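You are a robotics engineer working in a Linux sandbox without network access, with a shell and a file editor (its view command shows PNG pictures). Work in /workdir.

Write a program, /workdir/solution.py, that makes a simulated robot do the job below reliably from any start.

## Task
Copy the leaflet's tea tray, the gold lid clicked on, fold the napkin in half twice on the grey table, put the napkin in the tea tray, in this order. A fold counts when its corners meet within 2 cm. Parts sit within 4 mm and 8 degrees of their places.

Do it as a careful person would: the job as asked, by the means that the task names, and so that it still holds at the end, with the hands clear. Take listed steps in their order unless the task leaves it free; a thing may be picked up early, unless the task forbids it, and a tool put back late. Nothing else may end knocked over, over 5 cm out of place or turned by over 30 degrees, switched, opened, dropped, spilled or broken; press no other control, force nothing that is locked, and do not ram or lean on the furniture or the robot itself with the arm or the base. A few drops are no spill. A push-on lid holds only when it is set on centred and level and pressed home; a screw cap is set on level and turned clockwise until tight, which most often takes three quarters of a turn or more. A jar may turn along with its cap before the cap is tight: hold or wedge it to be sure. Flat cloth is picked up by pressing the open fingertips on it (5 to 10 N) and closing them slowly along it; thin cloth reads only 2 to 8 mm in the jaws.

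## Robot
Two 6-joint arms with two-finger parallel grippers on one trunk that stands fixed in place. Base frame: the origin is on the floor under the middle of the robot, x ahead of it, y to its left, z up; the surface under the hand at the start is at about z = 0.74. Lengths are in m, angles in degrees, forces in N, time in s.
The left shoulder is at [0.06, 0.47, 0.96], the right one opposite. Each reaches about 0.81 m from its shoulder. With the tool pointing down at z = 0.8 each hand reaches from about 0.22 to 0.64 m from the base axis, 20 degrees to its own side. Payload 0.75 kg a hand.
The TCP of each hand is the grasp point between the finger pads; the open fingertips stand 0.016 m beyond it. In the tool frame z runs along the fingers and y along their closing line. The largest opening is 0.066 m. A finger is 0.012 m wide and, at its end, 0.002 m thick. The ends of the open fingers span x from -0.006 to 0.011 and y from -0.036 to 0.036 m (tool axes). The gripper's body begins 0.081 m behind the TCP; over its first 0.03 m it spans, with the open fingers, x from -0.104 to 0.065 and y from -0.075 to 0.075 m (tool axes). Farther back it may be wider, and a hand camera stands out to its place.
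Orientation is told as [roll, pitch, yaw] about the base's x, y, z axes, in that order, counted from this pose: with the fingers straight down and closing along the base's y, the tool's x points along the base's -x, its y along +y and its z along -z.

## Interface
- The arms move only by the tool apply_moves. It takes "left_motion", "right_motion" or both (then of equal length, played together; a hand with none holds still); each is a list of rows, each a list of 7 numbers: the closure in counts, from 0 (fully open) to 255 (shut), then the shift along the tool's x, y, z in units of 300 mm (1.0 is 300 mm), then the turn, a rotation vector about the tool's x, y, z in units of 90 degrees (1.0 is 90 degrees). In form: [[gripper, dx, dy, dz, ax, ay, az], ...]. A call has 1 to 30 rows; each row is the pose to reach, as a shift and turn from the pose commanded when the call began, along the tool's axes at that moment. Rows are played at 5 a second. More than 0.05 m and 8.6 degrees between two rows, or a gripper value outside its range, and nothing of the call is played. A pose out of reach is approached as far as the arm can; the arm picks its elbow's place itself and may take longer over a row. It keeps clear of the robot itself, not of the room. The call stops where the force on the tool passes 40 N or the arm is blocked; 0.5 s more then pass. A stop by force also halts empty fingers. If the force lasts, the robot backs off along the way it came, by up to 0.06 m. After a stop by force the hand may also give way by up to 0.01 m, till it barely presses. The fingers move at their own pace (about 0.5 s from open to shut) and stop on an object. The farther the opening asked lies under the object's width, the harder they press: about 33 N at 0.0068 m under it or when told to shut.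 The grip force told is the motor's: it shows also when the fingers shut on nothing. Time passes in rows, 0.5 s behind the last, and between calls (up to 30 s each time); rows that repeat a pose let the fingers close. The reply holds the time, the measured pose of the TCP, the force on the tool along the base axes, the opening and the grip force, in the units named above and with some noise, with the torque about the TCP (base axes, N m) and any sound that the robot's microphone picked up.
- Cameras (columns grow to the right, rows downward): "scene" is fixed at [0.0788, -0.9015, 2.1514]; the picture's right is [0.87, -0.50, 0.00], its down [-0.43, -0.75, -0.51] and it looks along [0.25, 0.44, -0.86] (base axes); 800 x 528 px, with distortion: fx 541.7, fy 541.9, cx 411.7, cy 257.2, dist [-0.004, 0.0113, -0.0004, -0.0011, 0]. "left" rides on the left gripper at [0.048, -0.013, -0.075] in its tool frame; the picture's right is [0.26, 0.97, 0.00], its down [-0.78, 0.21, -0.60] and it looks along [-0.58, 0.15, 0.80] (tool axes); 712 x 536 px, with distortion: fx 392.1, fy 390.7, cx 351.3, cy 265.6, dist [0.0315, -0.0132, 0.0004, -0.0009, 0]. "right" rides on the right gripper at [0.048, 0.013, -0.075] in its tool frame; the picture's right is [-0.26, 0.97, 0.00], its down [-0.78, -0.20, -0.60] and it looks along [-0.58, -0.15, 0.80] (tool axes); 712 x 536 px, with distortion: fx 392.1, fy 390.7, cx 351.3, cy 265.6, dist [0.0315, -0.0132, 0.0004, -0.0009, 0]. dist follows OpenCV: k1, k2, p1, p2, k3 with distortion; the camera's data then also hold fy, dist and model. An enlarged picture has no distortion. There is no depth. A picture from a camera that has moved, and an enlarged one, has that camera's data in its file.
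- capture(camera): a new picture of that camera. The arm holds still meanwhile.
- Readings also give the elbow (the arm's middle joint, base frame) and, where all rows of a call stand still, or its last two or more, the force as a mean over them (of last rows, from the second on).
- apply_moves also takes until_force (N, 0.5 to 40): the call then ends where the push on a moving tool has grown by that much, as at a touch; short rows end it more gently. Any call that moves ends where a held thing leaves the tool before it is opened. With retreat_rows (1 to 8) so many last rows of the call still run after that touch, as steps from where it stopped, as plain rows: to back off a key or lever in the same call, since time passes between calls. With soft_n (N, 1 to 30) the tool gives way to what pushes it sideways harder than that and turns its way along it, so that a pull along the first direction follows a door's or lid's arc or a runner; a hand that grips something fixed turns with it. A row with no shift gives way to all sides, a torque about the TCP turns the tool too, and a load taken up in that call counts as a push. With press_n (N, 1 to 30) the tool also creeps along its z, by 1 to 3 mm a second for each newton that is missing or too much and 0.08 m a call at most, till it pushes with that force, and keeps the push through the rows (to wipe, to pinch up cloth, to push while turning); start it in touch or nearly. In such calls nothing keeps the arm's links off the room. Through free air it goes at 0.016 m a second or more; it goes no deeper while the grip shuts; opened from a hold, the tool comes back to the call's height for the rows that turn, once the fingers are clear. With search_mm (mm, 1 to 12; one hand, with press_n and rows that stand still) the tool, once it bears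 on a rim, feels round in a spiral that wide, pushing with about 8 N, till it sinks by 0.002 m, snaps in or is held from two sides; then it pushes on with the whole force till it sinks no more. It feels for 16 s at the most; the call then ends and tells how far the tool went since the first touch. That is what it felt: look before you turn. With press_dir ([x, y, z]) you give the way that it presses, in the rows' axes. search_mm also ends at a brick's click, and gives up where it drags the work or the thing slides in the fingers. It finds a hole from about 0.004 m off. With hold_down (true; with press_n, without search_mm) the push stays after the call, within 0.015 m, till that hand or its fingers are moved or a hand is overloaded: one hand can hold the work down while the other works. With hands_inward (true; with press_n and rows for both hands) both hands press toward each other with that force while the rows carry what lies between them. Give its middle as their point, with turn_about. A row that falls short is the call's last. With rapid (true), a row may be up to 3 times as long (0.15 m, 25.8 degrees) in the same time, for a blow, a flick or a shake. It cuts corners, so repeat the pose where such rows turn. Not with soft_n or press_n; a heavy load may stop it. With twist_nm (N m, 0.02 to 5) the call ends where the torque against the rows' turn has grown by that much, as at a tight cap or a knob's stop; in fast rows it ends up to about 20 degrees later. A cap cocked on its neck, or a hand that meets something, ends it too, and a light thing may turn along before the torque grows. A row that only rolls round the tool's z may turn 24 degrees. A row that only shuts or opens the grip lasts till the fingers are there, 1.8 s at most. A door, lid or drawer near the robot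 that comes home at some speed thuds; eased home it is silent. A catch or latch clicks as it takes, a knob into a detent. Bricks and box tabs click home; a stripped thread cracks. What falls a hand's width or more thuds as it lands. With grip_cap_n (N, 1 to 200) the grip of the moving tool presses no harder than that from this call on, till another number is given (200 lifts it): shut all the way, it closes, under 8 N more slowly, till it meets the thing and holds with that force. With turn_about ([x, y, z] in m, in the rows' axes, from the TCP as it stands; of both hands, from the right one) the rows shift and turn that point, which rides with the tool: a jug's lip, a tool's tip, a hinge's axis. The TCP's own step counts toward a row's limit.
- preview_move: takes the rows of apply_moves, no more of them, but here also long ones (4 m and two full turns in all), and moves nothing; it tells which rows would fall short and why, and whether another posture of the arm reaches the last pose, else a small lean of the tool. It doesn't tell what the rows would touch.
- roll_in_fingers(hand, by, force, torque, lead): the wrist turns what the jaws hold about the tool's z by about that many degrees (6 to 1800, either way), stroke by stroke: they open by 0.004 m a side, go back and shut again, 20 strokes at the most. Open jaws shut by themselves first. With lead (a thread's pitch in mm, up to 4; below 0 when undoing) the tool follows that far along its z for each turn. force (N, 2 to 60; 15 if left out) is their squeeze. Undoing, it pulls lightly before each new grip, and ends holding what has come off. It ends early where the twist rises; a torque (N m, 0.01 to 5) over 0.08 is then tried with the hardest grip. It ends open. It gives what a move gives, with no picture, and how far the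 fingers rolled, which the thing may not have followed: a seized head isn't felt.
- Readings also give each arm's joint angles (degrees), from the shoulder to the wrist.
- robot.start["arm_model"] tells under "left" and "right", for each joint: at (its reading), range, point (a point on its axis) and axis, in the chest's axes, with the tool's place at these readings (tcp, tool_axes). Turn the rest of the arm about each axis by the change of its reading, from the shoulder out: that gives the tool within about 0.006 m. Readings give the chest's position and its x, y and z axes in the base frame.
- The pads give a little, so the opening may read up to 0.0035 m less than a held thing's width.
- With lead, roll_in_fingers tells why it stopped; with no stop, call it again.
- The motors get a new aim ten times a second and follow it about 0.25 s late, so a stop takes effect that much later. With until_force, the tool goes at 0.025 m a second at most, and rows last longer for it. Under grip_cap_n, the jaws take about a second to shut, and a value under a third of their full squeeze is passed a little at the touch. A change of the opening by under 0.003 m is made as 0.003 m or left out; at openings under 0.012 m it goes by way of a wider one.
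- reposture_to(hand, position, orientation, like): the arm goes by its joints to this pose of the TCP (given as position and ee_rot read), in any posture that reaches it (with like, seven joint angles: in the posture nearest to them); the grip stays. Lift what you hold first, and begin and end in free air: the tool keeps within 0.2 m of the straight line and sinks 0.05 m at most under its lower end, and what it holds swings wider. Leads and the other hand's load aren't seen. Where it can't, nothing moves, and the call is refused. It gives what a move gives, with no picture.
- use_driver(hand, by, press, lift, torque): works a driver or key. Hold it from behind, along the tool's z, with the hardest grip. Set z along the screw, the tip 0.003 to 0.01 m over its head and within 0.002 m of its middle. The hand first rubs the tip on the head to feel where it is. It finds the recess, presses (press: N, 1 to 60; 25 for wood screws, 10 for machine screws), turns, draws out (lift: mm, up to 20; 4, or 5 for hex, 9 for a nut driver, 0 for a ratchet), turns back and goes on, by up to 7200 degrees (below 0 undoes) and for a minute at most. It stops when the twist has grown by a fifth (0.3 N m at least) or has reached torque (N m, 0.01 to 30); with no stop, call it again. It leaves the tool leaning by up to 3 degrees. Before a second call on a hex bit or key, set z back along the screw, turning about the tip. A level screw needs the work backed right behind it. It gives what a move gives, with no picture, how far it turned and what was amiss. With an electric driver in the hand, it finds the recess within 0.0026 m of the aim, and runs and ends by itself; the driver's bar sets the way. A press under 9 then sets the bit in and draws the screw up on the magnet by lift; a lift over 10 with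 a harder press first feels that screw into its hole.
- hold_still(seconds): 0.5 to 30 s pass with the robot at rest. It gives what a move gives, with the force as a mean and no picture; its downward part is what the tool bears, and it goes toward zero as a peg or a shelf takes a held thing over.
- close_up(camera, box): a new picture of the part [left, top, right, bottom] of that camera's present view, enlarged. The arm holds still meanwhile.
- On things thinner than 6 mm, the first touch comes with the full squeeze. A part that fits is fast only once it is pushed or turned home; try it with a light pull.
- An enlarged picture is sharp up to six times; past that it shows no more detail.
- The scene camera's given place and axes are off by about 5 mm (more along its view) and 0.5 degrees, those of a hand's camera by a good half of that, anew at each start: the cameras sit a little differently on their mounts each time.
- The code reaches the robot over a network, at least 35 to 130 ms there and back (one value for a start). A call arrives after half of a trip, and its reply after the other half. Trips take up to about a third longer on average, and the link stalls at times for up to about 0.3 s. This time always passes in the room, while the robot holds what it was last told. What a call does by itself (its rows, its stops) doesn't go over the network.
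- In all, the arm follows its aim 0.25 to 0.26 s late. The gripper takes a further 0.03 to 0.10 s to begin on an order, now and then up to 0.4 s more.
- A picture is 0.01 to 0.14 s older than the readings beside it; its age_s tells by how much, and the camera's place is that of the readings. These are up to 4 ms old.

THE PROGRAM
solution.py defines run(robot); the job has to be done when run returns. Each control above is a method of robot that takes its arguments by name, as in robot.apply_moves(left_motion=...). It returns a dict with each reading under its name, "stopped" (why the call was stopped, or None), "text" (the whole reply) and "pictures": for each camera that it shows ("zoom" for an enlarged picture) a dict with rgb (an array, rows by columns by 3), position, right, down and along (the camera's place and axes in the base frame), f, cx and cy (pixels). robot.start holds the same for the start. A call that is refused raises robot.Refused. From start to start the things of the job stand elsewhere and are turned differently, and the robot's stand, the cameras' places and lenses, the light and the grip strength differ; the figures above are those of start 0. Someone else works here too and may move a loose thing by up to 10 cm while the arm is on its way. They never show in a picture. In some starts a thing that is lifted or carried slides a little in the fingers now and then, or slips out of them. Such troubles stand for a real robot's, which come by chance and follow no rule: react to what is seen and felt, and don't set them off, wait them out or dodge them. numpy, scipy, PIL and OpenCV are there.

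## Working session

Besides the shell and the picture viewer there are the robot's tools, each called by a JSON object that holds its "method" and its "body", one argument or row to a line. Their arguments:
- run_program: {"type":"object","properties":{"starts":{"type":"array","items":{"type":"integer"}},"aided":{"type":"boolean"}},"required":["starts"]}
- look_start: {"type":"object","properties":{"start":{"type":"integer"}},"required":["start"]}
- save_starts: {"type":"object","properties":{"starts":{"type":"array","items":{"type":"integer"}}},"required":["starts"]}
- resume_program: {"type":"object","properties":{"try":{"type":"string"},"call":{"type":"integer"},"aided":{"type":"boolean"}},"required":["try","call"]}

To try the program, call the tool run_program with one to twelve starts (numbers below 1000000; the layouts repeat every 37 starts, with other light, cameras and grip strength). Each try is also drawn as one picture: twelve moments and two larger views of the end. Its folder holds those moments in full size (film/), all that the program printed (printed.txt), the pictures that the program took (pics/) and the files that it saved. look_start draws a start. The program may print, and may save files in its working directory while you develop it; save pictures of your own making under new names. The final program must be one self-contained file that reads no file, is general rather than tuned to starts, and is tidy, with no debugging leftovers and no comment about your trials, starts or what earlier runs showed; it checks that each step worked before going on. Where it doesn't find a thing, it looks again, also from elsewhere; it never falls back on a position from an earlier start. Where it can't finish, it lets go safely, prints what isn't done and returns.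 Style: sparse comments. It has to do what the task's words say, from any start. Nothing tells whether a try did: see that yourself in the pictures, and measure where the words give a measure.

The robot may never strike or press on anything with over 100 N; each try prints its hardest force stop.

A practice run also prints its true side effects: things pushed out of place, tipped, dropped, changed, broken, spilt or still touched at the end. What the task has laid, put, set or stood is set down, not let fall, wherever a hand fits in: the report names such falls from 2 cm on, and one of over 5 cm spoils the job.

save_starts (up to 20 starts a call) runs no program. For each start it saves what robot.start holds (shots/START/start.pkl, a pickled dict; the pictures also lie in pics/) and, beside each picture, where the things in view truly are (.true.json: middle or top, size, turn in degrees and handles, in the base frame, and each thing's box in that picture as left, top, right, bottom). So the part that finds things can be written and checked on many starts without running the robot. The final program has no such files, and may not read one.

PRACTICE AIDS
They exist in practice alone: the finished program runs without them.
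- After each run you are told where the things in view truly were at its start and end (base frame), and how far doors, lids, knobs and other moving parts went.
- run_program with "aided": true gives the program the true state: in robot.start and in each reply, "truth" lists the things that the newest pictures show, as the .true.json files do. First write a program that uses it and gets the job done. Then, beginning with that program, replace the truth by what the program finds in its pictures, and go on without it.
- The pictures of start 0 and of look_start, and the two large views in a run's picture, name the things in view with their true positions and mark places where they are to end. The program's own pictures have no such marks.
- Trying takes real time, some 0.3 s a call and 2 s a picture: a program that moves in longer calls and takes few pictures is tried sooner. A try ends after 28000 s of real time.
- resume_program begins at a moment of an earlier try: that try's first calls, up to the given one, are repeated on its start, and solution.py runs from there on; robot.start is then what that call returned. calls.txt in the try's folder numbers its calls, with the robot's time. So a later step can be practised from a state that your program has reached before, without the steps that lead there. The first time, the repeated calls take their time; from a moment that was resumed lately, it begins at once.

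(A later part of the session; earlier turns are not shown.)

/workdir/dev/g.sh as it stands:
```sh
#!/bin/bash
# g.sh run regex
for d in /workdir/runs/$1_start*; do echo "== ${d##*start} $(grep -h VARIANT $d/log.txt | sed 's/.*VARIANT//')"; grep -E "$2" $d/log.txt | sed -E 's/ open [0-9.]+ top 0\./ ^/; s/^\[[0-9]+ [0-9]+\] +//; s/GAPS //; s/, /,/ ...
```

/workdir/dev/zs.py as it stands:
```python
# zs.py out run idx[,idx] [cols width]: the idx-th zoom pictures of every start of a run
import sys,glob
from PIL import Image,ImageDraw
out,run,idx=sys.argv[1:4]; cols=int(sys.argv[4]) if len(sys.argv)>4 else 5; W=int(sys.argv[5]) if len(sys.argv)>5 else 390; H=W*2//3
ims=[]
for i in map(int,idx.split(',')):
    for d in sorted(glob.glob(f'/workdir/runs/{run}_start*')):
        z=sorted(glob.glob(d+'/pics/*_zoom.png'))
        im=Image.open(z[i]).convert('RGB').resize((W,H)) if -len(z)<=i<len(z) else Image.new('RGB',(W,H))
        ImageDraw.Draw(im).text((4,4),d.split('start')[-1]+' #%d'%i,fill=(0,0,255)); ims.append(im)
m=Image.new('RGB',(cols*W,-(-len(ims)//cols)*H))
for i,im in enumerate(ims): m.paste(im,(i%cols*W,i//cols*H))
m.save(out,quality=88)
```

```bash
cd /workdir; dev/g.sh 027 "LAY|2 laid|FOLD 2" 100; sed -n 1,62p dev/t_v.py | sed -n 28,62p
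```

```text
== 12  in 0.016 lp 6 h1 0.018 depth 0.04 roll 1.5
LAY 0 lean 13 drift 0 dz -0.008
2 laid [[12,5,0],[0,10,0],[22,-4,0],[10,1,0]] ^899
LAY 1 lean 2 drift -0.03 dz 0
2 laid [[16,2,1],[-13,30,0],[35,-29,0],[6,-1,-1]] ^785
LAY 2 lean 13 drift 0 dz 0.008
2 laid [[14,4,0],[-15,23,-5],[33,-21,5],[4,-2,0]] ^905
FOLD 2 [[16,0,-2],[-19,28,0],[38,-29,-3],[3,-1,-1]] ^784
== 123  in 0.016 lp 6 h1 0.03 depth 0.04 roll 1.5
LAY 0 lean 13 drift 0 dz 0.008
2 laid [[11,2,0],[-11,10,1],[45,-8,-1],[23,0,0]] ^787
LAY 1 lean 2 drift 0 dz -0.008
2 laid [[14,3,-1],[-7,12,0],[29,-8,-2],[8,1,-1]] ^785
LAY 2 lean 2 drift -0.03 dz 0.008
2 laid [[14,2,0],[-23,15,1],[42,-14,-1],[5,-1,0]] ^783
FOLD 2 [[14,2,0],[-23,15,1],[42,-13,-1],[5,0,0]] ^778
== 160  in 0.026 lp -4 h1 0.018 depth 0.04 roll 2.5
LAY 0 lean 13 drift -0.03 dz 0.008
2 laid [[9,-10,0],[-16,21,0],[66,-35,0],[41,-4,0]] ^779
LAY 1 lean 13 drift -0.03 dz -0.008
2 laid [[14,-7,0],[-5,1,1],[54,-41,0],[35,-33,1]] ^897
LAY 2 lean 2 drift 0 dz -0.008
2 laid [[15,-2,0],[6,21,1],[52,-25,-1],[43,-2,0]] ^774
FOLD 2 [[15,-3,0],[8,20,0],[50,-25,0],[43,-2,0]] ^77
== 197  in 0.026 lp 6 h1 0.03 depth 0.04 roll 2.5
LAY 0 lean 13 drift -0.03 dz 0
2 laid [[9,3,-1],[-6,24,0],[28,-25,-1],[13,-4,0]] ^898
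LAY 1 lean 13 drift 0 dz 0
2 laid [[5,0,0],[0,24,-6],[17,-28,6],[12,-4,0]] ^909
LAY 2 lean 13 drift -0.03 dz 0.008
2 laid [[10,3,-2],[-3,38,-1],[21,-39,-1],[8,-4,0]] ^905
FOLD 2 [[7,0,-1],[-3,47,1],[16,-52,-2],[6,-5,0]] ^78
== 234  in 0.008 lp 6 h1 0.018 depth 0.045 roll 2.5
LAY 0 lean 13 drift -0.03 dz 0.008
2 laid [[25,6,0],[5,22,0],[24,-14,0],[4,2,0]] ^788
LAY 1 lean 13 drift -0.03 dz -0.008
2 laid [[26,16,-4],[6,23,0],[24,-4,-4],[4,3,0]] ^904
LAY 2 lean 2 drift -0.03 dz 0
2 laid [[31,14,1],[-35,78,1],[67,-60,-1],[1,4,-1]] ^79
FOLD 2 [[31,12,1],[-35,78,0],[67,-62,0],[1,4,-1]] ^777
== 271  in 0.016 lp 6 h1 0.03 depth 0.04 roll 1.5
LAY 0 lean 13 drift 0 dz 0
2 laid [[139,77,0],[168,9,0],[20,-19,0],[49,-87,0]] ^9
LAY 1 lean 13 drift 0 dz 0.008
2 laid [[151,121,0],[171,49,0],[17,-12,0],[37,-84,0]] ^889
LAY 2 lean 13 drift -0.03 dz -0.008
2 laid [[202,160,-6],[173,50,-10],[12,6,4],[-17,-104,0]] ^912
FOLD 2 [[234,123,0],[186,34,0],[20,-5,0],[-28,-94,0]] ^786
== 308  in 0.008 lp -4 h1 0.018 depth 0.04 roll 2.5
LAY 0 lean 13 drift 0 dz -0.008
2 laid [[196,54,0],[193,0,-10],[9,-23,10],[6,-77,0]] ^904
LAY 1 lean 13 drift -0.03 dz 0
2 laid [[210,97,0],[208,49,-8],[10,-47,8],[8,-95,0]] ^903
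LAY 2 lean 2 drift 0 dz 0
2 laid [[243,45,43],[258,28,0],[-3,-35,0],[12,-52,-43]] ^79
FOLD 2 [[243,39,45],[259,22,0],[-3,-31,0],[13,-48,-45]] ^789
== 345  in 0.008 lp -4 h1 0.018 depth 0.04 roll 2.5
LAY 0 lean 2 drift -0.03 dz -0.008
2 laid [[21,2,1],[6,9,0],[19,-8,0],[4,-1,-1]] ^785
LAY 1 lean 2 drift 0 dz 0
2 laid [[20,-3,0],[5,14,0],[17,-21,0],[2,-4,0]] ^784
LAY 2 lean 13 drift 0 dz -0.008
2 laid [[21,3,0],[1,15,0],[17,-16,0],[-3,-4,0]] ^899
FOLD 2 [[21,5,0],[3,10,0],[17,-10,0],[-1,-5,0]] ^776
== 49  in 0.026 lp 6 h1 0.03 depth 0.04 roll 2.5
LAY 0 lean 13 drift -0.03 dz -0.008
2 laid [[206,60,0],[187,7,0],[15,-49,0],[-4,-102,0]] ^902
LAY 1 lean 2 drift -0.03 dz 0.008
2 laid [[263,46,0],[176,-1,0],[32,-38,0],[-55,-85,0]] ^786
LAY 2 lean 2 drift 0 dz 0
2 laid [[289,48,12],[190,17,0],[31,-32,0],[-68,-63,-12]] ^786
FOLD 2 [[290,50,15],[190,17,0],[32,-32,0],[-68,-65,-15]] ^785
== 86  in 0.016 lp -4 h1 0.018 depth 0.045 roll 1.5
LAY 0 lean 13 drift 0 dz 0.008
2 laid [[15,-16,0],[12,10,-10],[8,-34,10],[5,-8,0]] ^913
LAY 1 lean 2 drift -0.03 dz 0.008
2 laid [[12,0,0],[10,34,0],[11,-35,0],[9,-1,0]] ^79
LAY 2 lean 2 drift 0 dz 0
2 laid [[11,-9,0],[12,38,0],[2,-49,-1],[3,-2,-1]] ^789
FOLD 2 [[12,-11,0],[11,39,0],[3,-53,-1],[2,-3,-1]] ^783
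    go(arms,[{a:(at(T[a],a.floor+lift),AX[a]) for a in arms}],.006)
    for a in arms: a.resync()
    return T

def lay(robot,arms,end,AX,back,L,prof,speed,tilt,tag,sweep=.024,drift=0*X,dz={},release=True):
    n=np.cross(at(back,0),UP); prof=np.array(prof+[(L,.014+.004*(tag!='1'))])
    def one(a,s,z,t=0): return tilted(a,at(end[a]+(L-s)*back-drift*max(1-s/L,0),a.floor+z+dz.get(a,0)*min(z/.1,1)),turn(n*np.radians(t))@AX[a],back,True)
    def pose(s,z,t=0): return {a:one(a,s,z,t) for a in arms}
    go(arms,[pose(0,prof[0,1]+.02),pose(0,prof[0,1])],.012)
    if tag!='1': arms[1].look(); gaps(robot,tag+' hang')
    run=np.r_[0,np.cumsum(norm(np.diff(prof,axis=0)))]; k=int(np.ceil((run[-1]-.012)/speed))
    d=np.r_[np.linspace(0,run[-1]-.012,k+1)[1:],run[-1]-.003,run[-1]]
    ps=[pose(np.interp(x,run,prof[:,0]),np.interp(x,run,prof[:,1]),tilt*max(2*x/run[-1]-1,0)) for x in d]
    aims={a:a.aims_for([a.drawn_in(p[a][0]-p[a][1]@PINCH,p[a][1]) for p in ps]) for a in arms}
    r=arms[0].note(robot.apply_moves(**{a.side+'_motion':[a.row_for(q) for q in aims[a]] for a in arms},rapid=True))
    for a in arms:
        a.aim=aims[a][-1]
        if r['stopped']: a.guess_aim()
    if tag!='1': arms[1].look(); gaps(robot,tag+' laid')
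    if not release:
        go(arms,[pose(L-.04,.08),pose(L*.45,.165)],.015); return
    for a in arms: a.open_to(.018)
    play({a:[a.aim] for a in arms})
    go(arms,[pose(L+sweep,.018+.006*(tag!='1'),tilt),pose(L+sweep+.004,.04)],.008)
    for a in arms: a.open_to(.066); a.resync()
def tilted(a,T,ax,d,quiet=False):
    n=np.cross(UP,at(d,0))
    for t in sorted(range(-60,61,1),key=abs):
        r=turn(n*np.radians(t))@ax
        if a.reaches(T-r@PINCH,r,.004): return T,r
    LOG('   no tilt reaches',a.side,T.round(3))
    return T,ax
def outline_from(b,arm,points,heading,o=None):
    pts=np.c_[points,[CLOTH_Z]*len(points)]; mid=pts.mean(0); view=arm.view; best=None
    room=cv2.distanceTransform(view.clear.astype(np.uint8),cv2.DIST_L2,3)
```

```bash
cd /workdir; cat dev/pk.py; ls runs/027_start86/pics | grep png | tr '\n' ' '; python dev/zs.py dev/n036.jpg 026 1 5 390
```

```text
import sys,pickle,cv2,numpy as np
# pk.py out cols width crop(x0,y0,x1,y1 or -) run:lo-hi[:cam] ...
out,cols,w,crop=sys.argv[1],int(sys.argv[2]),int(sys.argv[3]),sys.argv[4]; ims=[]
for spec in sys.argv[5:]:
    p=spec.split(':'); L=pickle.load(open('/workdir/runs/%s/log.pkl'%p[0].replace('_','_start'),'rb'))
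    ns=[n for r in p[1].split(',') for n in range(int(r.split('-')[0]),int(r.split('-')[-1])+1)]
    for name,kw,d,l in L:
        if d.get('n') in ns and name in('capture','close_up'):
            for c,pic in d['pictures'].items():
                if len(p)>2 and c[0] not in p[2]: continue
                im=cv2.imdecode(np.frombuffer(pic['rgb'],np.uint8),1)[:,:,::-1]
                if crop!='-' and c!='zoom': x0,y0,x1,y1=map(int,crop.split(',')); im=im[y0:y1,x0:x1]
                h=int(w*.75); s=min(w/im.shape[1],h/im.shape[0]); im=cv2.resize(im,None,fx=s,fy=s,interpolation=cv2.INTER_AREA if s<1 else cv2.INTER_CUBIC)
                t=np.zeros((h,w,3),np.uint8); t[:min(h,im.shape[0]),:min(w,im.shape[1])]=im[:h,:w]; cv2.putText(t,'%s %d %s'%(p[0],d['n'],c[0]),(4,14),0,.45,(255,0,0),1); ims.append(t)
while len(ims)%cols: ims.append(np.zeros_like(ims[0]))
cv2.imwrite(out,np.vstack([np.hstack(ims[i:i+cols]) for i in range(0,len(ims),cols)]),[1,90]); print(len(ims))
000_left.png 000_right.png 000_scene.png 005_right.png 007_right.png 010_right.png 012_left.png 015_left.png 019_left.png 021_left.png 025_right.png 029_left.png 031_left.png 035_right.png 038_left.png 047_right.png 059_zoom.png 062_right.png 066_left.png 080_right.png 082_right.png 086_right.png 089_right.png 091_right.png 096_left.png 098_left.png 102_left.png 104_left.png 108_left.png 110_left.png 119_zoom.png 122_right.png 124_right.png 131_right.png 133_right.png 137_right.png 140_right.png 142_right.png 147_right.png 148_zoom.png 
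```

View /workdir/dev/n036.jpg

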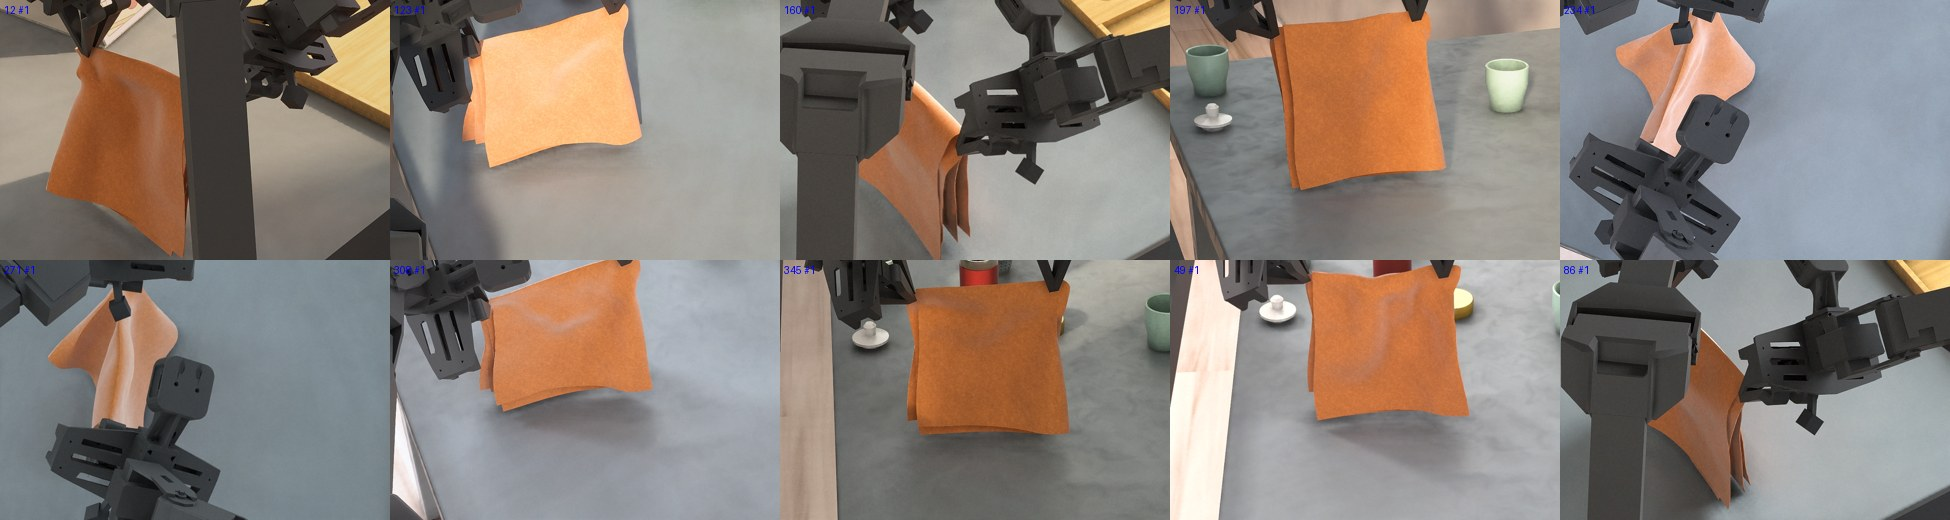

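```bash
cd /workdir; dev/g.sh 026 "pinched GAPS|2 hang|2 laid" 100 | grep -v "^3 pinched"| awk 'NR%5!=2' | cut -c1-70
```

```text
== 12  speed 0.05 depth 0.034 roll 2.5
pinched [[0,-6,-1],[0,-3,0],[-1,-304,-1],[-1,-301,0]] ^779
2 hang [[16,-3,-10],[4,4,-2],[29,-35,-11],[17,-28,-3]] ^927
2 laid [[20,6,0],[7,8,0],[33,-15,0],[20,-13,0]] ^778
== 123  speed 0.03 depth 0.045 roll 4.0
pinched [[5,-5,0],[2,-3,0],[-8,-304,0],[-11,-302,0]] ^769
2 hang [[14,-2,-8],[0,1,-6],[18,-38,-3],[4,-35,-1]] ^922
2 laid [[13,4,-1],[-5,13,0],[23,-13,-2],[5,-4,-1]] ^779
== 160  speed 0.014 depth 0.034 roll 4.0
pinched [[1,-8,-1],[3,-5,0],[-8,-303,-1],[-6,-300,0]] ^773
2 hang [[4,-3,5],[10,8,-14],[6,-41,13],[12,-30,-6]] ^922
2 laid [[1,-20,0],[11,57,0],[5,-84,0],[15,-7,0]] ^775
== 197  speed 0.03 depth 0.034 roll 0.0
pinched [[-3,-14,0],[3,-5,0],[-8,-313,0],[-2,-304,0]] ^783
2 hang [[4,-6,2],[-8,5,1],[5,-23,-6],[-7,-12,-7]] ^918
2 laid [[7,-5,-1],[-11,8,1],[16,-16,-2],[-2,-3,0]] ^776
== 234  speed 0.05 depth 0.034 roll 4.0
pinched [[3,-9,-1],[6,-8,0],[2,-302,-1],[5,-301,0]] ^784
2 hang [[10,0,-7],[1,-1,-12],[14,-32,3],[5,-33,-2]] ^921
2 laid [[15,0,0],[-6,18,1],[27,-20,-1],[6,-2,0]] ^782
== 271  speed 0.014 depth 0.034 roll 0.0
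pinched [[-1,-10,0],[2,-4,0],[-9,-310,0],[-6,-304,0]] ^776
2 hang [[7,-2,2],[-7,6,0],[26,-53,-7],[12,-45,-9]] ^918
2 laid [[7,-5,1],[0,17,-1],[23,-51,0],[16,-29,-2]] ^773
== 308  speed 0.05 depth 0.04 roll 4.0
pinched [[5,-7,0],[4,-6,0],[-4,-302,0],[-5,-301,0]] ^783
2 hang [[11,-1,-6],[6,0,-13],[10,-30,5],[5,-29,-2]] ^922
2 laid [[12,2,0],[3,18,0],[14,-17,-1],[5,-1,-1]] ^778
== 345  speed 0.08 depth 0.045 roll 4.0
pinched [[6,-7,0],[2,-7,-1],[-3,-303,1],[-7,-303,0]] ^766
2 hang [[20,-6,-7],[1,0,-11],[11,-16,3],[-8,-10,-1]] ^922
2 laid [[18,1,1],[7,31,0],[9,-30,0],[-2,0,-1]] ^777
== 49  speed 0.05 depth 0.04 roll 2.5
pinched [[-4,-13,0],[0,-4,-1],[-8,-310,1],[-4,-301,0]] ^79
2 hang [[20,-4,-2],[7,3,0],[9,-45,-7],[-4,-38,-5]] ^92
2 laid [[17,-4,1],[1,5,0],[23,-9,0],[7,0,-1]] ^772
== 86  speed 0.08 depth 0.045 roll 2.5
pinched [[7,-3,0],[2,-1,0],[-3,-304,0],[-8,-302,0]] ^765
2 hang [[20,0,-7],[-1,7,-6],[16,-36,-4],[-5,-29,-3]] ^917
2 laid [[18,3,1],[3,13,0],[13,-10,0],[-2,0,-1]] ^776
```

```bash
cd /workdir; for s in 12 123 160 197 234 345 86; do echo == $s $(grep -h VARIANT runs/027_start$s/log.txt | sed 's/.*VARIANT//'); grep -E "FOLD 1|2 regrip|2 hang|2 laid" runs/027_start$s/log.txt | head -5| sed -E 's/ open [0-9.]+ top 0\./ ^/; s/^\[[0-9]+ [0-9]+\] +//; s/GAPS //; s/, /,/g' | cut -c1-70; done; python dev/pk.py dev/n037.jpg 4 480 - 026_86:84,93,94,104 026_234:84-104:rl | tail -1
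```

```text
== 12 in 0.016 lp 6 h1 0.018 depth 0.04 roll 1.5
FOLD 1 [[5,-7,0],[6,-7,0],[-10,-344,0],[-9,-344,0]] ^755
2 regrip [[11,0,0],[3,-2,0],[4,-259,0],[-4,-261,0]] ^778
2 hang [[12,-14,-5],[1,6,-6],[17,-30,-2],[6,-10,-3]] ^924
2 laid [[12,5,0],[0,10,0],[22,-4,0],[10,1,0]] ^899
2 hang [[20,-30,-10],[-1,1,-6],[24,-35,-5],[3,-4,-1]] ^931
== 123 in 0.016 lp 6 h1 0.03 depth 0.04 roll 1.5
FOLD 1 [[6,-7,0],[6,-8,0],[-9,-343,0],[-9,-344,0]] ^755
2 regrip [[10,1,0],[4,-4,0],[-8,-257,0],[-14,-262,0]] ^785
2 hang [[15,-4,-8],[2,2,-6],[21,-15,-4],[8,-9,-2]] ^927
2 laid [[11,2,0],[-11,10,1],[45,-8,-1],[23,0,0]] ^787
2 hang [[20,-11,-13],[-5,-1,-5],[29,-18,-13],[4,-8,-5]] ^924
== 160 in 0.026 lp -4 h1 0.018 depth 0.04 roll 2.5
FOLD 1 [[2,-8,-1],[6,-9,0],[-7,-343,-1],[-3,-344,0]] ^755
2 regrip [[1,-14,0],[4,-9,-1],[-1,-294,1],[2,-289,0]] ^766
2 hang [[10,-5,6],[20,20,-18],[29,-44,8],[39,-19,-16]] ^929
2 laid [[9,-10,0],[-16,21,0],[66,-35,0],[41,-4,0]] ^779
2 hang [[12,-11,6],[11,-10,-17],[37,-25,6],[36,-24,-17]] ^916
== 197 in 0.026 lp 6 h1 0.03 depth 0.04 roll 2.5
FOLD 1 [[2,-8,-1],[5,-9,-1],[-11,-343,0],[-8,-344,0]] ^755
2 regrip [[4,1,0],[1,-2,-1],[-12,-260,1],[-15,-263,0]] ^789
2 hang [[10,-6,-9],[2,12,-14],[18,-22,4],[10,-4,-1]] ^925
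2 laid [[9,3,-1],[-6,24,0],[28,-25,-1],[13,-4,0]] ^898
2 hang [[13,-33,-13],[0,5,-14],[20,-38,0],[7,0,-1]] ^935
== 234 in 0.008 lp 6 h1 0.018 depth 0.045 roll 2.5
FOLD 1 [[2,-10,-1],[7,-10,-1],[-5,-344,0],[0,-344,0]] ^757
2 regrip [[12,2,0],[9,-20,0],[-1,-260,0],[-4,-282,0]] ^784
2 hang [[25,-3,-13],[10,15,-13],[17,-19,-5],[2,-1,-5]] ^928
2 laid [[25,6,0],[5,22,0],[24,-14,0],[4,2,0]] ^788
2 hang [[28,-3,-18],[8,4,-17],[21,-9,-7],[1,-2,-6]] ^927
== 345 in 0.008 lp -4 h1 0.018 depth 0.04 roll 2.5
FOLD 1 [[7,-9,0],[8,-9,0],[-16,-343,0],[-15,-343,0]] ^756
2 regrip [[16,0,0],[3,-2,0],[-11,-266,0],[-24,-268,0]] ^787
2 hang [[22,-24,-11],[-1,6,-3],[30,-48,-10],[7,-18,-2]] ^928
2 laid [[21,2,1],[6,9,0],[19,-8,0],[4,-1,-1]] ^785
2 hang [[19,-16,-8],[-1,4,-2],[21,-24,-6],[1,-4,0]] ^927
== 86 in 0.016 lp -4 h1 0.018 depth 0.045 roll 1.5
FOLD 1 [[2,-8,-1],[7,-9,0],[-10,-343,-1],[-5,-344,0]] ^754
2 regrip [[9,0,0],[7,-10,0],[-8,-258,0],[-10,-268,0]] ^786
2 hang [[16,-3,-8],[8,0,-11],[12,-10,1],[4,-7,-2]] ^931
2 laid [[15,-16,0],[12,10,-10],[8,-34,10],[5,-8,0]] ^913
2 hang [[17,-4,-10],[7,-1,-13],[14,-17,0],[4,-14,-3]] ^936
8
```

View /workdir/dev/n037.jpg

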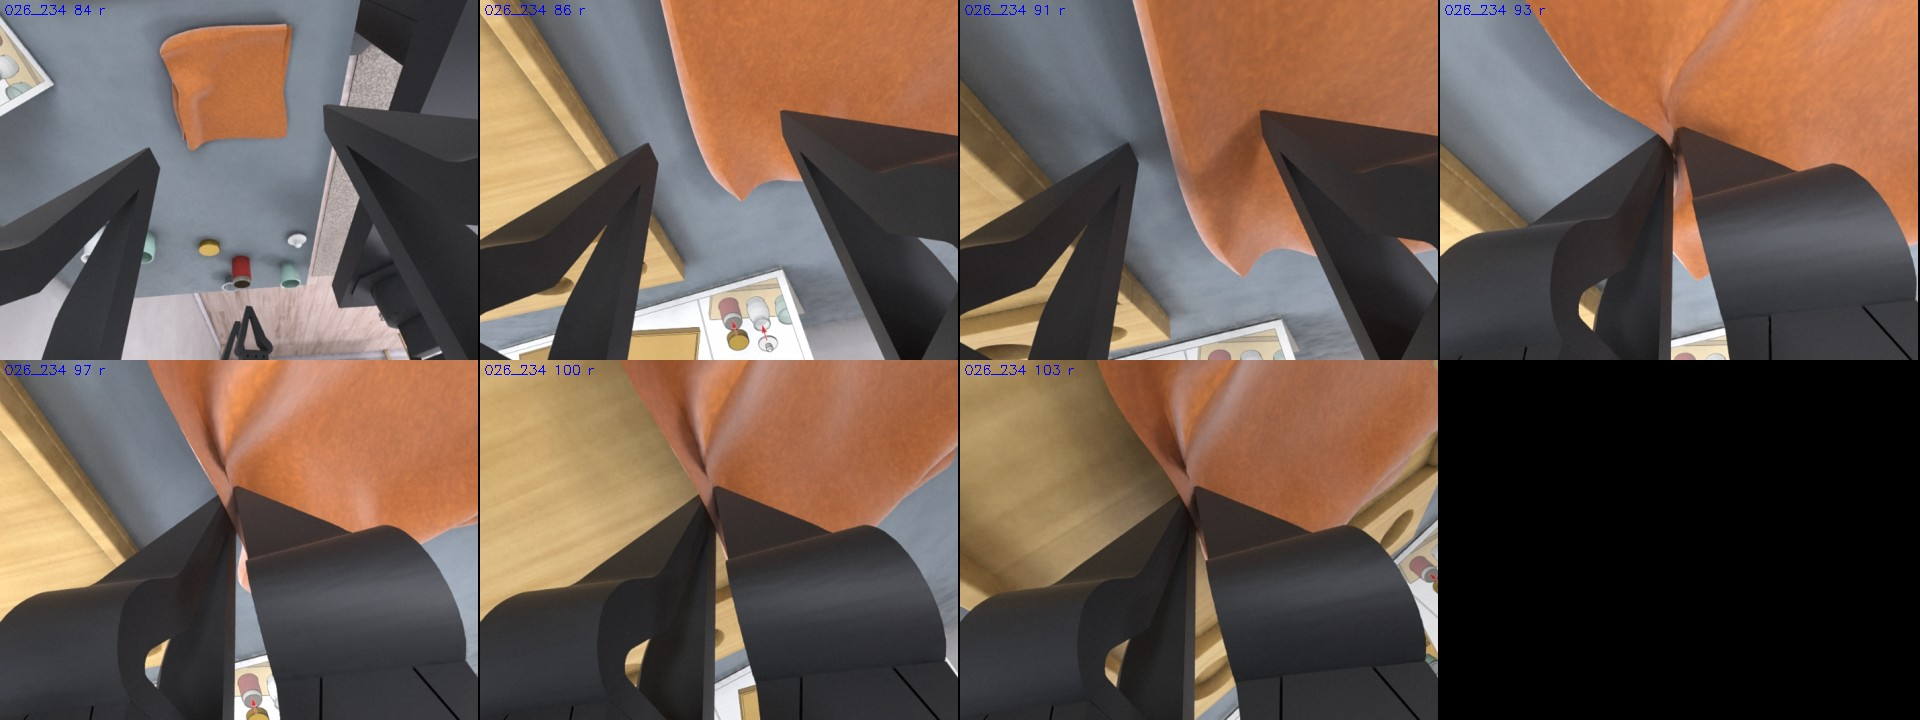

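```bash
cd /workdir; for s in 12 123 160 197 234 345 86; do echo == $s $(grep -h VARIANT runs/027_start$s/log.txt | sed 's/.*depth//'); grep -E "FOLD 2|3 pinched|3 half|3 rim|END|inner moved|PINCH 3" runs/027_start$s/log.txt | sed -E 's/ open [0-9.]+ top 0\./ ^/; s/^\[[0-9]+ [0-9]+\] +//; s/GAPS //; s/, /,/g' | cut -c1-62 | tr '\n' '|'; echo; done; python dev/zs.py dev/n038.jpg 027 -1 5 390
```

```text
== 12 0.04 roll 1.5
FOLD 2 [[16,0,-2],[-19,28,0],[38,-29,-3],[3,-1,-1]] ^784|PINCH 3 right tips [422.0,39.0,744.0] open 0.0557 F [-4.6,-6.7|inner moved [0.1 0.2]|3 pinched [[14,0,0],[-19,28,1],[36,-29,-2],[3,-1,-1]] ^784|3 half [[16,-1,1],[-20,44,-3],[41,-46,3],[5,-1,-1]] ^811|3 rim [[16,-1,0],[5,62,11],[28,-63,-11],[17,0,0]] ^816|END [[14,6,-1],[33,55,0],[17,-59,-1],[36,-10,0]] ^792|
== 123 0.04 roll 1.5
FOLD 2 [[14,2,0],[-23,15,1],[42,-13,-1],[5,0,0]] ^778|PINCH 3 right tips [399.0,-28.0,744.0] open 0.0032 F [-1.9,-3.|inner moved [3.6 1.9]|3 pinched [[14,7,0],[-22,14,1],[40,-7,-1],[4,0,0]] ^789|3 half [[14,10,0],[-18,13,0],[36,-2,0],[4,1,0]] ^82|3 rim [[17,9,-2],[-14,8,0],[36,1,-2],[5,0,0]] ^827|END [[17,9,-1],[-12,5,0],[34,4,-1],[5,0,0]] ^787|
== 160 0.04 roll 2.5
FOLD 2 [[15,-3,0],[8,20,0],[50,-25,0],[43,-2,0]] ^77|PINCH 3 right tips [428.0,-23.0,744.0] open 0.0025 F [0.9,-3.8|inner moved [ 4.8 -0.4]|3 pinched [[14,0,0],[4,20,0],[53,-16,0],[43,4,0]] ^773|3 half [[14,0,0],[9,15,0],[48,-9,0],[43,6,0]] ^808|3 rim [[14,-2,0],[16,3,0],[37,0,0],[39,5,0]] ^812|END [[13,-1,0],[25,34,0],[34,0,0],[46,35,0]] ^776|
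== 197 0.04 roll 2.5
FOLD 2 [[7,0,-1],[-3,47,1],[16,-52,-2],[6,-5,0]] ^78|PINCH 3 right tips [400.0,28.0,743.0] open 0.0112 F [-5.8,-8.0|inner moved [5.1 5.5]|3 pinched [[6,0,-1],[0,51,1],[13,-57,-2],[7,-6,0]] ^778|3 half [[6,-1,-1],[6,69,0],[6,-76,-1],[6,-6,0]] ^813|3 rim [[7,-4,-1],[-10,89,-6],[24,-98,4],[7,-5,-1]] ^817|END [[14,13,-1],[2,89,1],[22,-83,-2],[10,-7,0]] ^787|
== 234 0.045 roll 2.5
FOLD 2 [[31,12,1],[-35,78,0],[67,-62,0],[1,4,-1]] ^777|PINCH 3 right tips [401.0,-34.0,743.0] open 0.0029 F [-1.6,-5.|inner moved [ 4.9 -1.9]|3 pinched [[28,20,1],[-44,74,0],[72,-50,0],[0,4,-1]] ^789|3 half [[26,22,1],[-52,66,0],[76,-40,0],[-2,4,-1]] ^82|3 rim [[31,17,1],[-32,71,0],[61,-49,0],[-2,5,-1]] ^826|END [[32,15,1],[11,22,0],[18,-2,0],[-3,5,-1]] ^794|
== 345 0.04 roll 2.5
FOLD 2 [[21,5,0],[3,10,0],[17,-10,0],[-1,-5,0]] ^776|PINCH 3 right tips [431.0,41.0,744.0] open 0.0557 F [-4.0,-6.4|inner moved [0.1 0.1]|3 pinched [[21,5,0],[3,10,0],[17,-10,0],[-1,-5,0]] ^774|3 half [[22,4,0],[1,10,0],[20,-12,0],[-1,-6,0]] ^788|3 rim [[23,-4,1],[4,0,1],[18,-9,-1],[-1,-5,-1]] ^797|END [[21,-5,1],[4,2,0],[16,-12,0],[-1,-5,-1]] ^779|
== 86 0.045 roll 1.5
FOLD 2 [[12,-11,0],[11,39,0],[3,-53,-1],[2,-3,-1]] ^783|PINCH 3 right tips [425.0,-30.0,743.0] open 0.0024 F [-3.2,-6.|inner moved [ 5.9 -3.4]|3 pinched [[13,-7,0],[7,42,0],[8,-55,-1],[2,-6,-1]] ^786|3 half [[13,-7,-1],[8,38,0],[8,-51,-1],[3,-6,0]] ^821|3 rim [[11,-9,-1],[18,31,0],[-6,-47,-1],[1,-7,0]] ^824|END [[11,-7,-1],[18,32,0],[-3,-46,-1],[4,-7,0]] ^781|
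```

```bash
cd /workdir; sed -n 1,135p src/d_job.py
```

```text
PARTS_AREA = (0.2, 0.0), (0.84, 0.66)


def clearance(points, things):
    """The least distance from points to the things, taken as cylinders."""
    least = 1.0
    for thing in things:
        offsets = points - thing.place
        z = offsets @ thing.axis
        out = np.sqrt(np.maximum((offsets ** 2).sum(-1) - z ** 2, 0)) - thing.kind.radius
        up = np.maximum(z - thing.kind.height, -z)
        least = min(least, np.where((out > 0) & (up > 0), np.hypot(out, up), np.maximum(out, up)).min())
    return least


class Held:
    """A part in the fingers, with its pose in the tool frame."""

    def __init__(self, kind, local):
        self.kind, self.local = kind, local

    def seen_from(self, tool):
        fit = Fit(*compose(tool, self.local))
        fit.kind = self.kind
        return fit

    def tool_for(self, place, axis, axes):
        """The tool's pose, as near the given axes as can be, that stands the part on a place."""
        axes = swing(axes @ self.local[1][:, 2], axis) @ axes
        return place - axes @ self.local[0], axes


class Bench:
    """The two arms and what they know of the table."""

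    def __init__(self, robot):
        readings = dict(robot.start)
        self.left, self.right = self.arms = [Arm(robot, readings, side) for side in ("left", "right")]
        self.tray = Thing(None)
        self.loose, self.placed, self.landmarks = [], [], [self.tray]

    def calibrate(self):
        calibrate(self.arms, self.landmarks)

    def doubt(self, arm):
        """How far the tilt of the arm's camera may be off."""
        count = sum(1 if thing.kind else 3 for thing in self.landmarks for look in thing.looks if look[0] is arm)
        return 0.05 if count < 8 else 0.02

    def obstacles(self, but=None):
        return [thing for thing in self.loose + self.placed if thing is not but]

    def route(self, arm, goal, margin=0.014):
        """The lowest way to a pose, up, across and down, that keeps the hand and its load off everything."""
        start, points = arm.pose(), hand_points(FULL_OPENING if arm.held is None else arm.read("opening"))
        if arm.held:
            points = np.vstack([points, arm.held.local[0] + body_points(arm.held.kind) @ arm.held.local[1].T])
        across = np.cross(unit(at(goal[0] - start[0], 0)), UP)
        middle = turn(turn_vector(goal[1] @ start[1].T) / 2) @ start[1]
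        for lift in np.arange(0, 0.2, 0.015):
            for aside in (0, 0.05, -0.05, 0.1, -0.1):
                lows = [TABLE_Z + TRAY_HEIGHT * (p[1] < -0.1) + 0.012 - (points @ axes.T)[:, 2].min() + lift for p, axes in (start, goal)]
                ends = [(at(p, max(p[2], *lows)), axes) for p, axes in (start, goal)]
                stops = [ends[0]] + [((ends[0][0] + ends[1][0]) / 2 + aside * across, middle)] * bool(aside) + [ends[1]]
                poses = arm.line(stops[1:], 0.02, stops[0])
                if all(arm.reaches(*pose) and pose[0][0] > 0.23 for pose in poses):
                    if clearance(np.vstack([p + points @ axes.T for p, axes in poses[1:-1] or poses]), self.obstacles()) > margin:
                        return stops[int(norm(ends[0][0] - start[0]) < 0.002):] + [goal] * bool(norm(ends[1][0] - goal[0]) > 1e-6)
        return None

    def travel(self, arm, goal):
        stops = self.route(arm, goal) or self.route(arm, goal, 0.002)
        if stops is None:
            stops = [(at(arm.pose()[0], max(arm.pose()[0][2], 0.95)), arm.pose()[1]), self.rest_pose(arm, 0.97),
                     (at(goal[0], max(goal[0][2], 0.95)), goal[1]), goal]
        reply = arm.move(*stops)
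        self.check_hold(arm)
        if reply["stopped"]:
            raise Trouble(f"the {arm.side} arm was stopped on its way: {reply['stopped']}")

    def check_hold(self, arm):
        if arm.held and arm.read("opening") < arm.held.kind.width * 0.6 - 0.004:
            name, arm.held = arm.held.kind.name, None
            raise Trouble(f"the {name} slipped out")

    @staticmethod
    def rest_pose(arm, z=0.95):
        return np.array([0.42, 0.33 * arm.outward, z]), hand_axes(-20 * arm.outward)

    def park(self, arm):
        if arm.pose()[0][1] * arm.outward < 0.25:
            self.travel(arm, self.rest_pose(arm))

    @staticmethod
    def view_pose(arm, point, distance, swivel=0):
        """A pose from which the point shows clear of the fingers, from as straight above as the arm can."""
        ray = unit(np.array([0.002, 0, 0.06]) - arm.camera[0])
        for lean in range(-18, 50, 4):
            axes = hand_axes(arm.bearing(point) + swivel, lean)
            place = point - axes @ (arm.camera[0] + distance * ray)
            if arm.reaches(place, axes, 0.01) and place[0] > 0.24:
                return place, axes
        return None

    def notice(self, view, low, high):
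        """Enters the loose parts that a picture shows within an area."""
        doubt = self.doubt(view.arm)
        wanted = list(PARTS)
        for thing in self.placed + [view.arm.held] * bool(view.arm.held):
            wanted.remove(thing.kind)
        seen = []
        for fit in view.find_parts(dict.fromkeys(wanted), low, high, doubt, self.placed):
            if any(norm((fit.place - thing.place)[:2]) < 0.035 for thing in self.placed):
                continue
            same = [thing for thing in self.loose if thing.kind is fit.kind and thing not in seen]
            same.sort(key=lambda thing: norm((thing.place - fit.place)[:2]))
            known = same and any(look[0] is view.arm for look in same[0].looks)
            if same and norm((same[0].place - fit.place)[:2]) < (0.004 + 1.6 * doubt * norm(fit.place - view.eye) + 0.015 * (not known)):
                thing = same[0]
            else:
                if same and len(same) + sum(thing.kind is fit.kind for thing in seen) >= wanted.count(fit.kind):
                    self.loose.remove(same[0])
                thing = Thing(fit.kind)
                self.loose.append(thing)
                self.landmarks.append(thing)
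            thing.seen(view, fit)
            seen.append(thing)
        self.calibrate()
        return seen

    def search(self, arm, low, high, found, distance=0.36):
        """Looks over an area, from the pose that shows most that is unseen, till found() or all is seen."""
        cells = np.array([(x, y, TABLE_Z + 0.02) for x in np.arange(low[0], high[0], 0.025) for y in np.arange(low[1], high[1], 0.025)])
```

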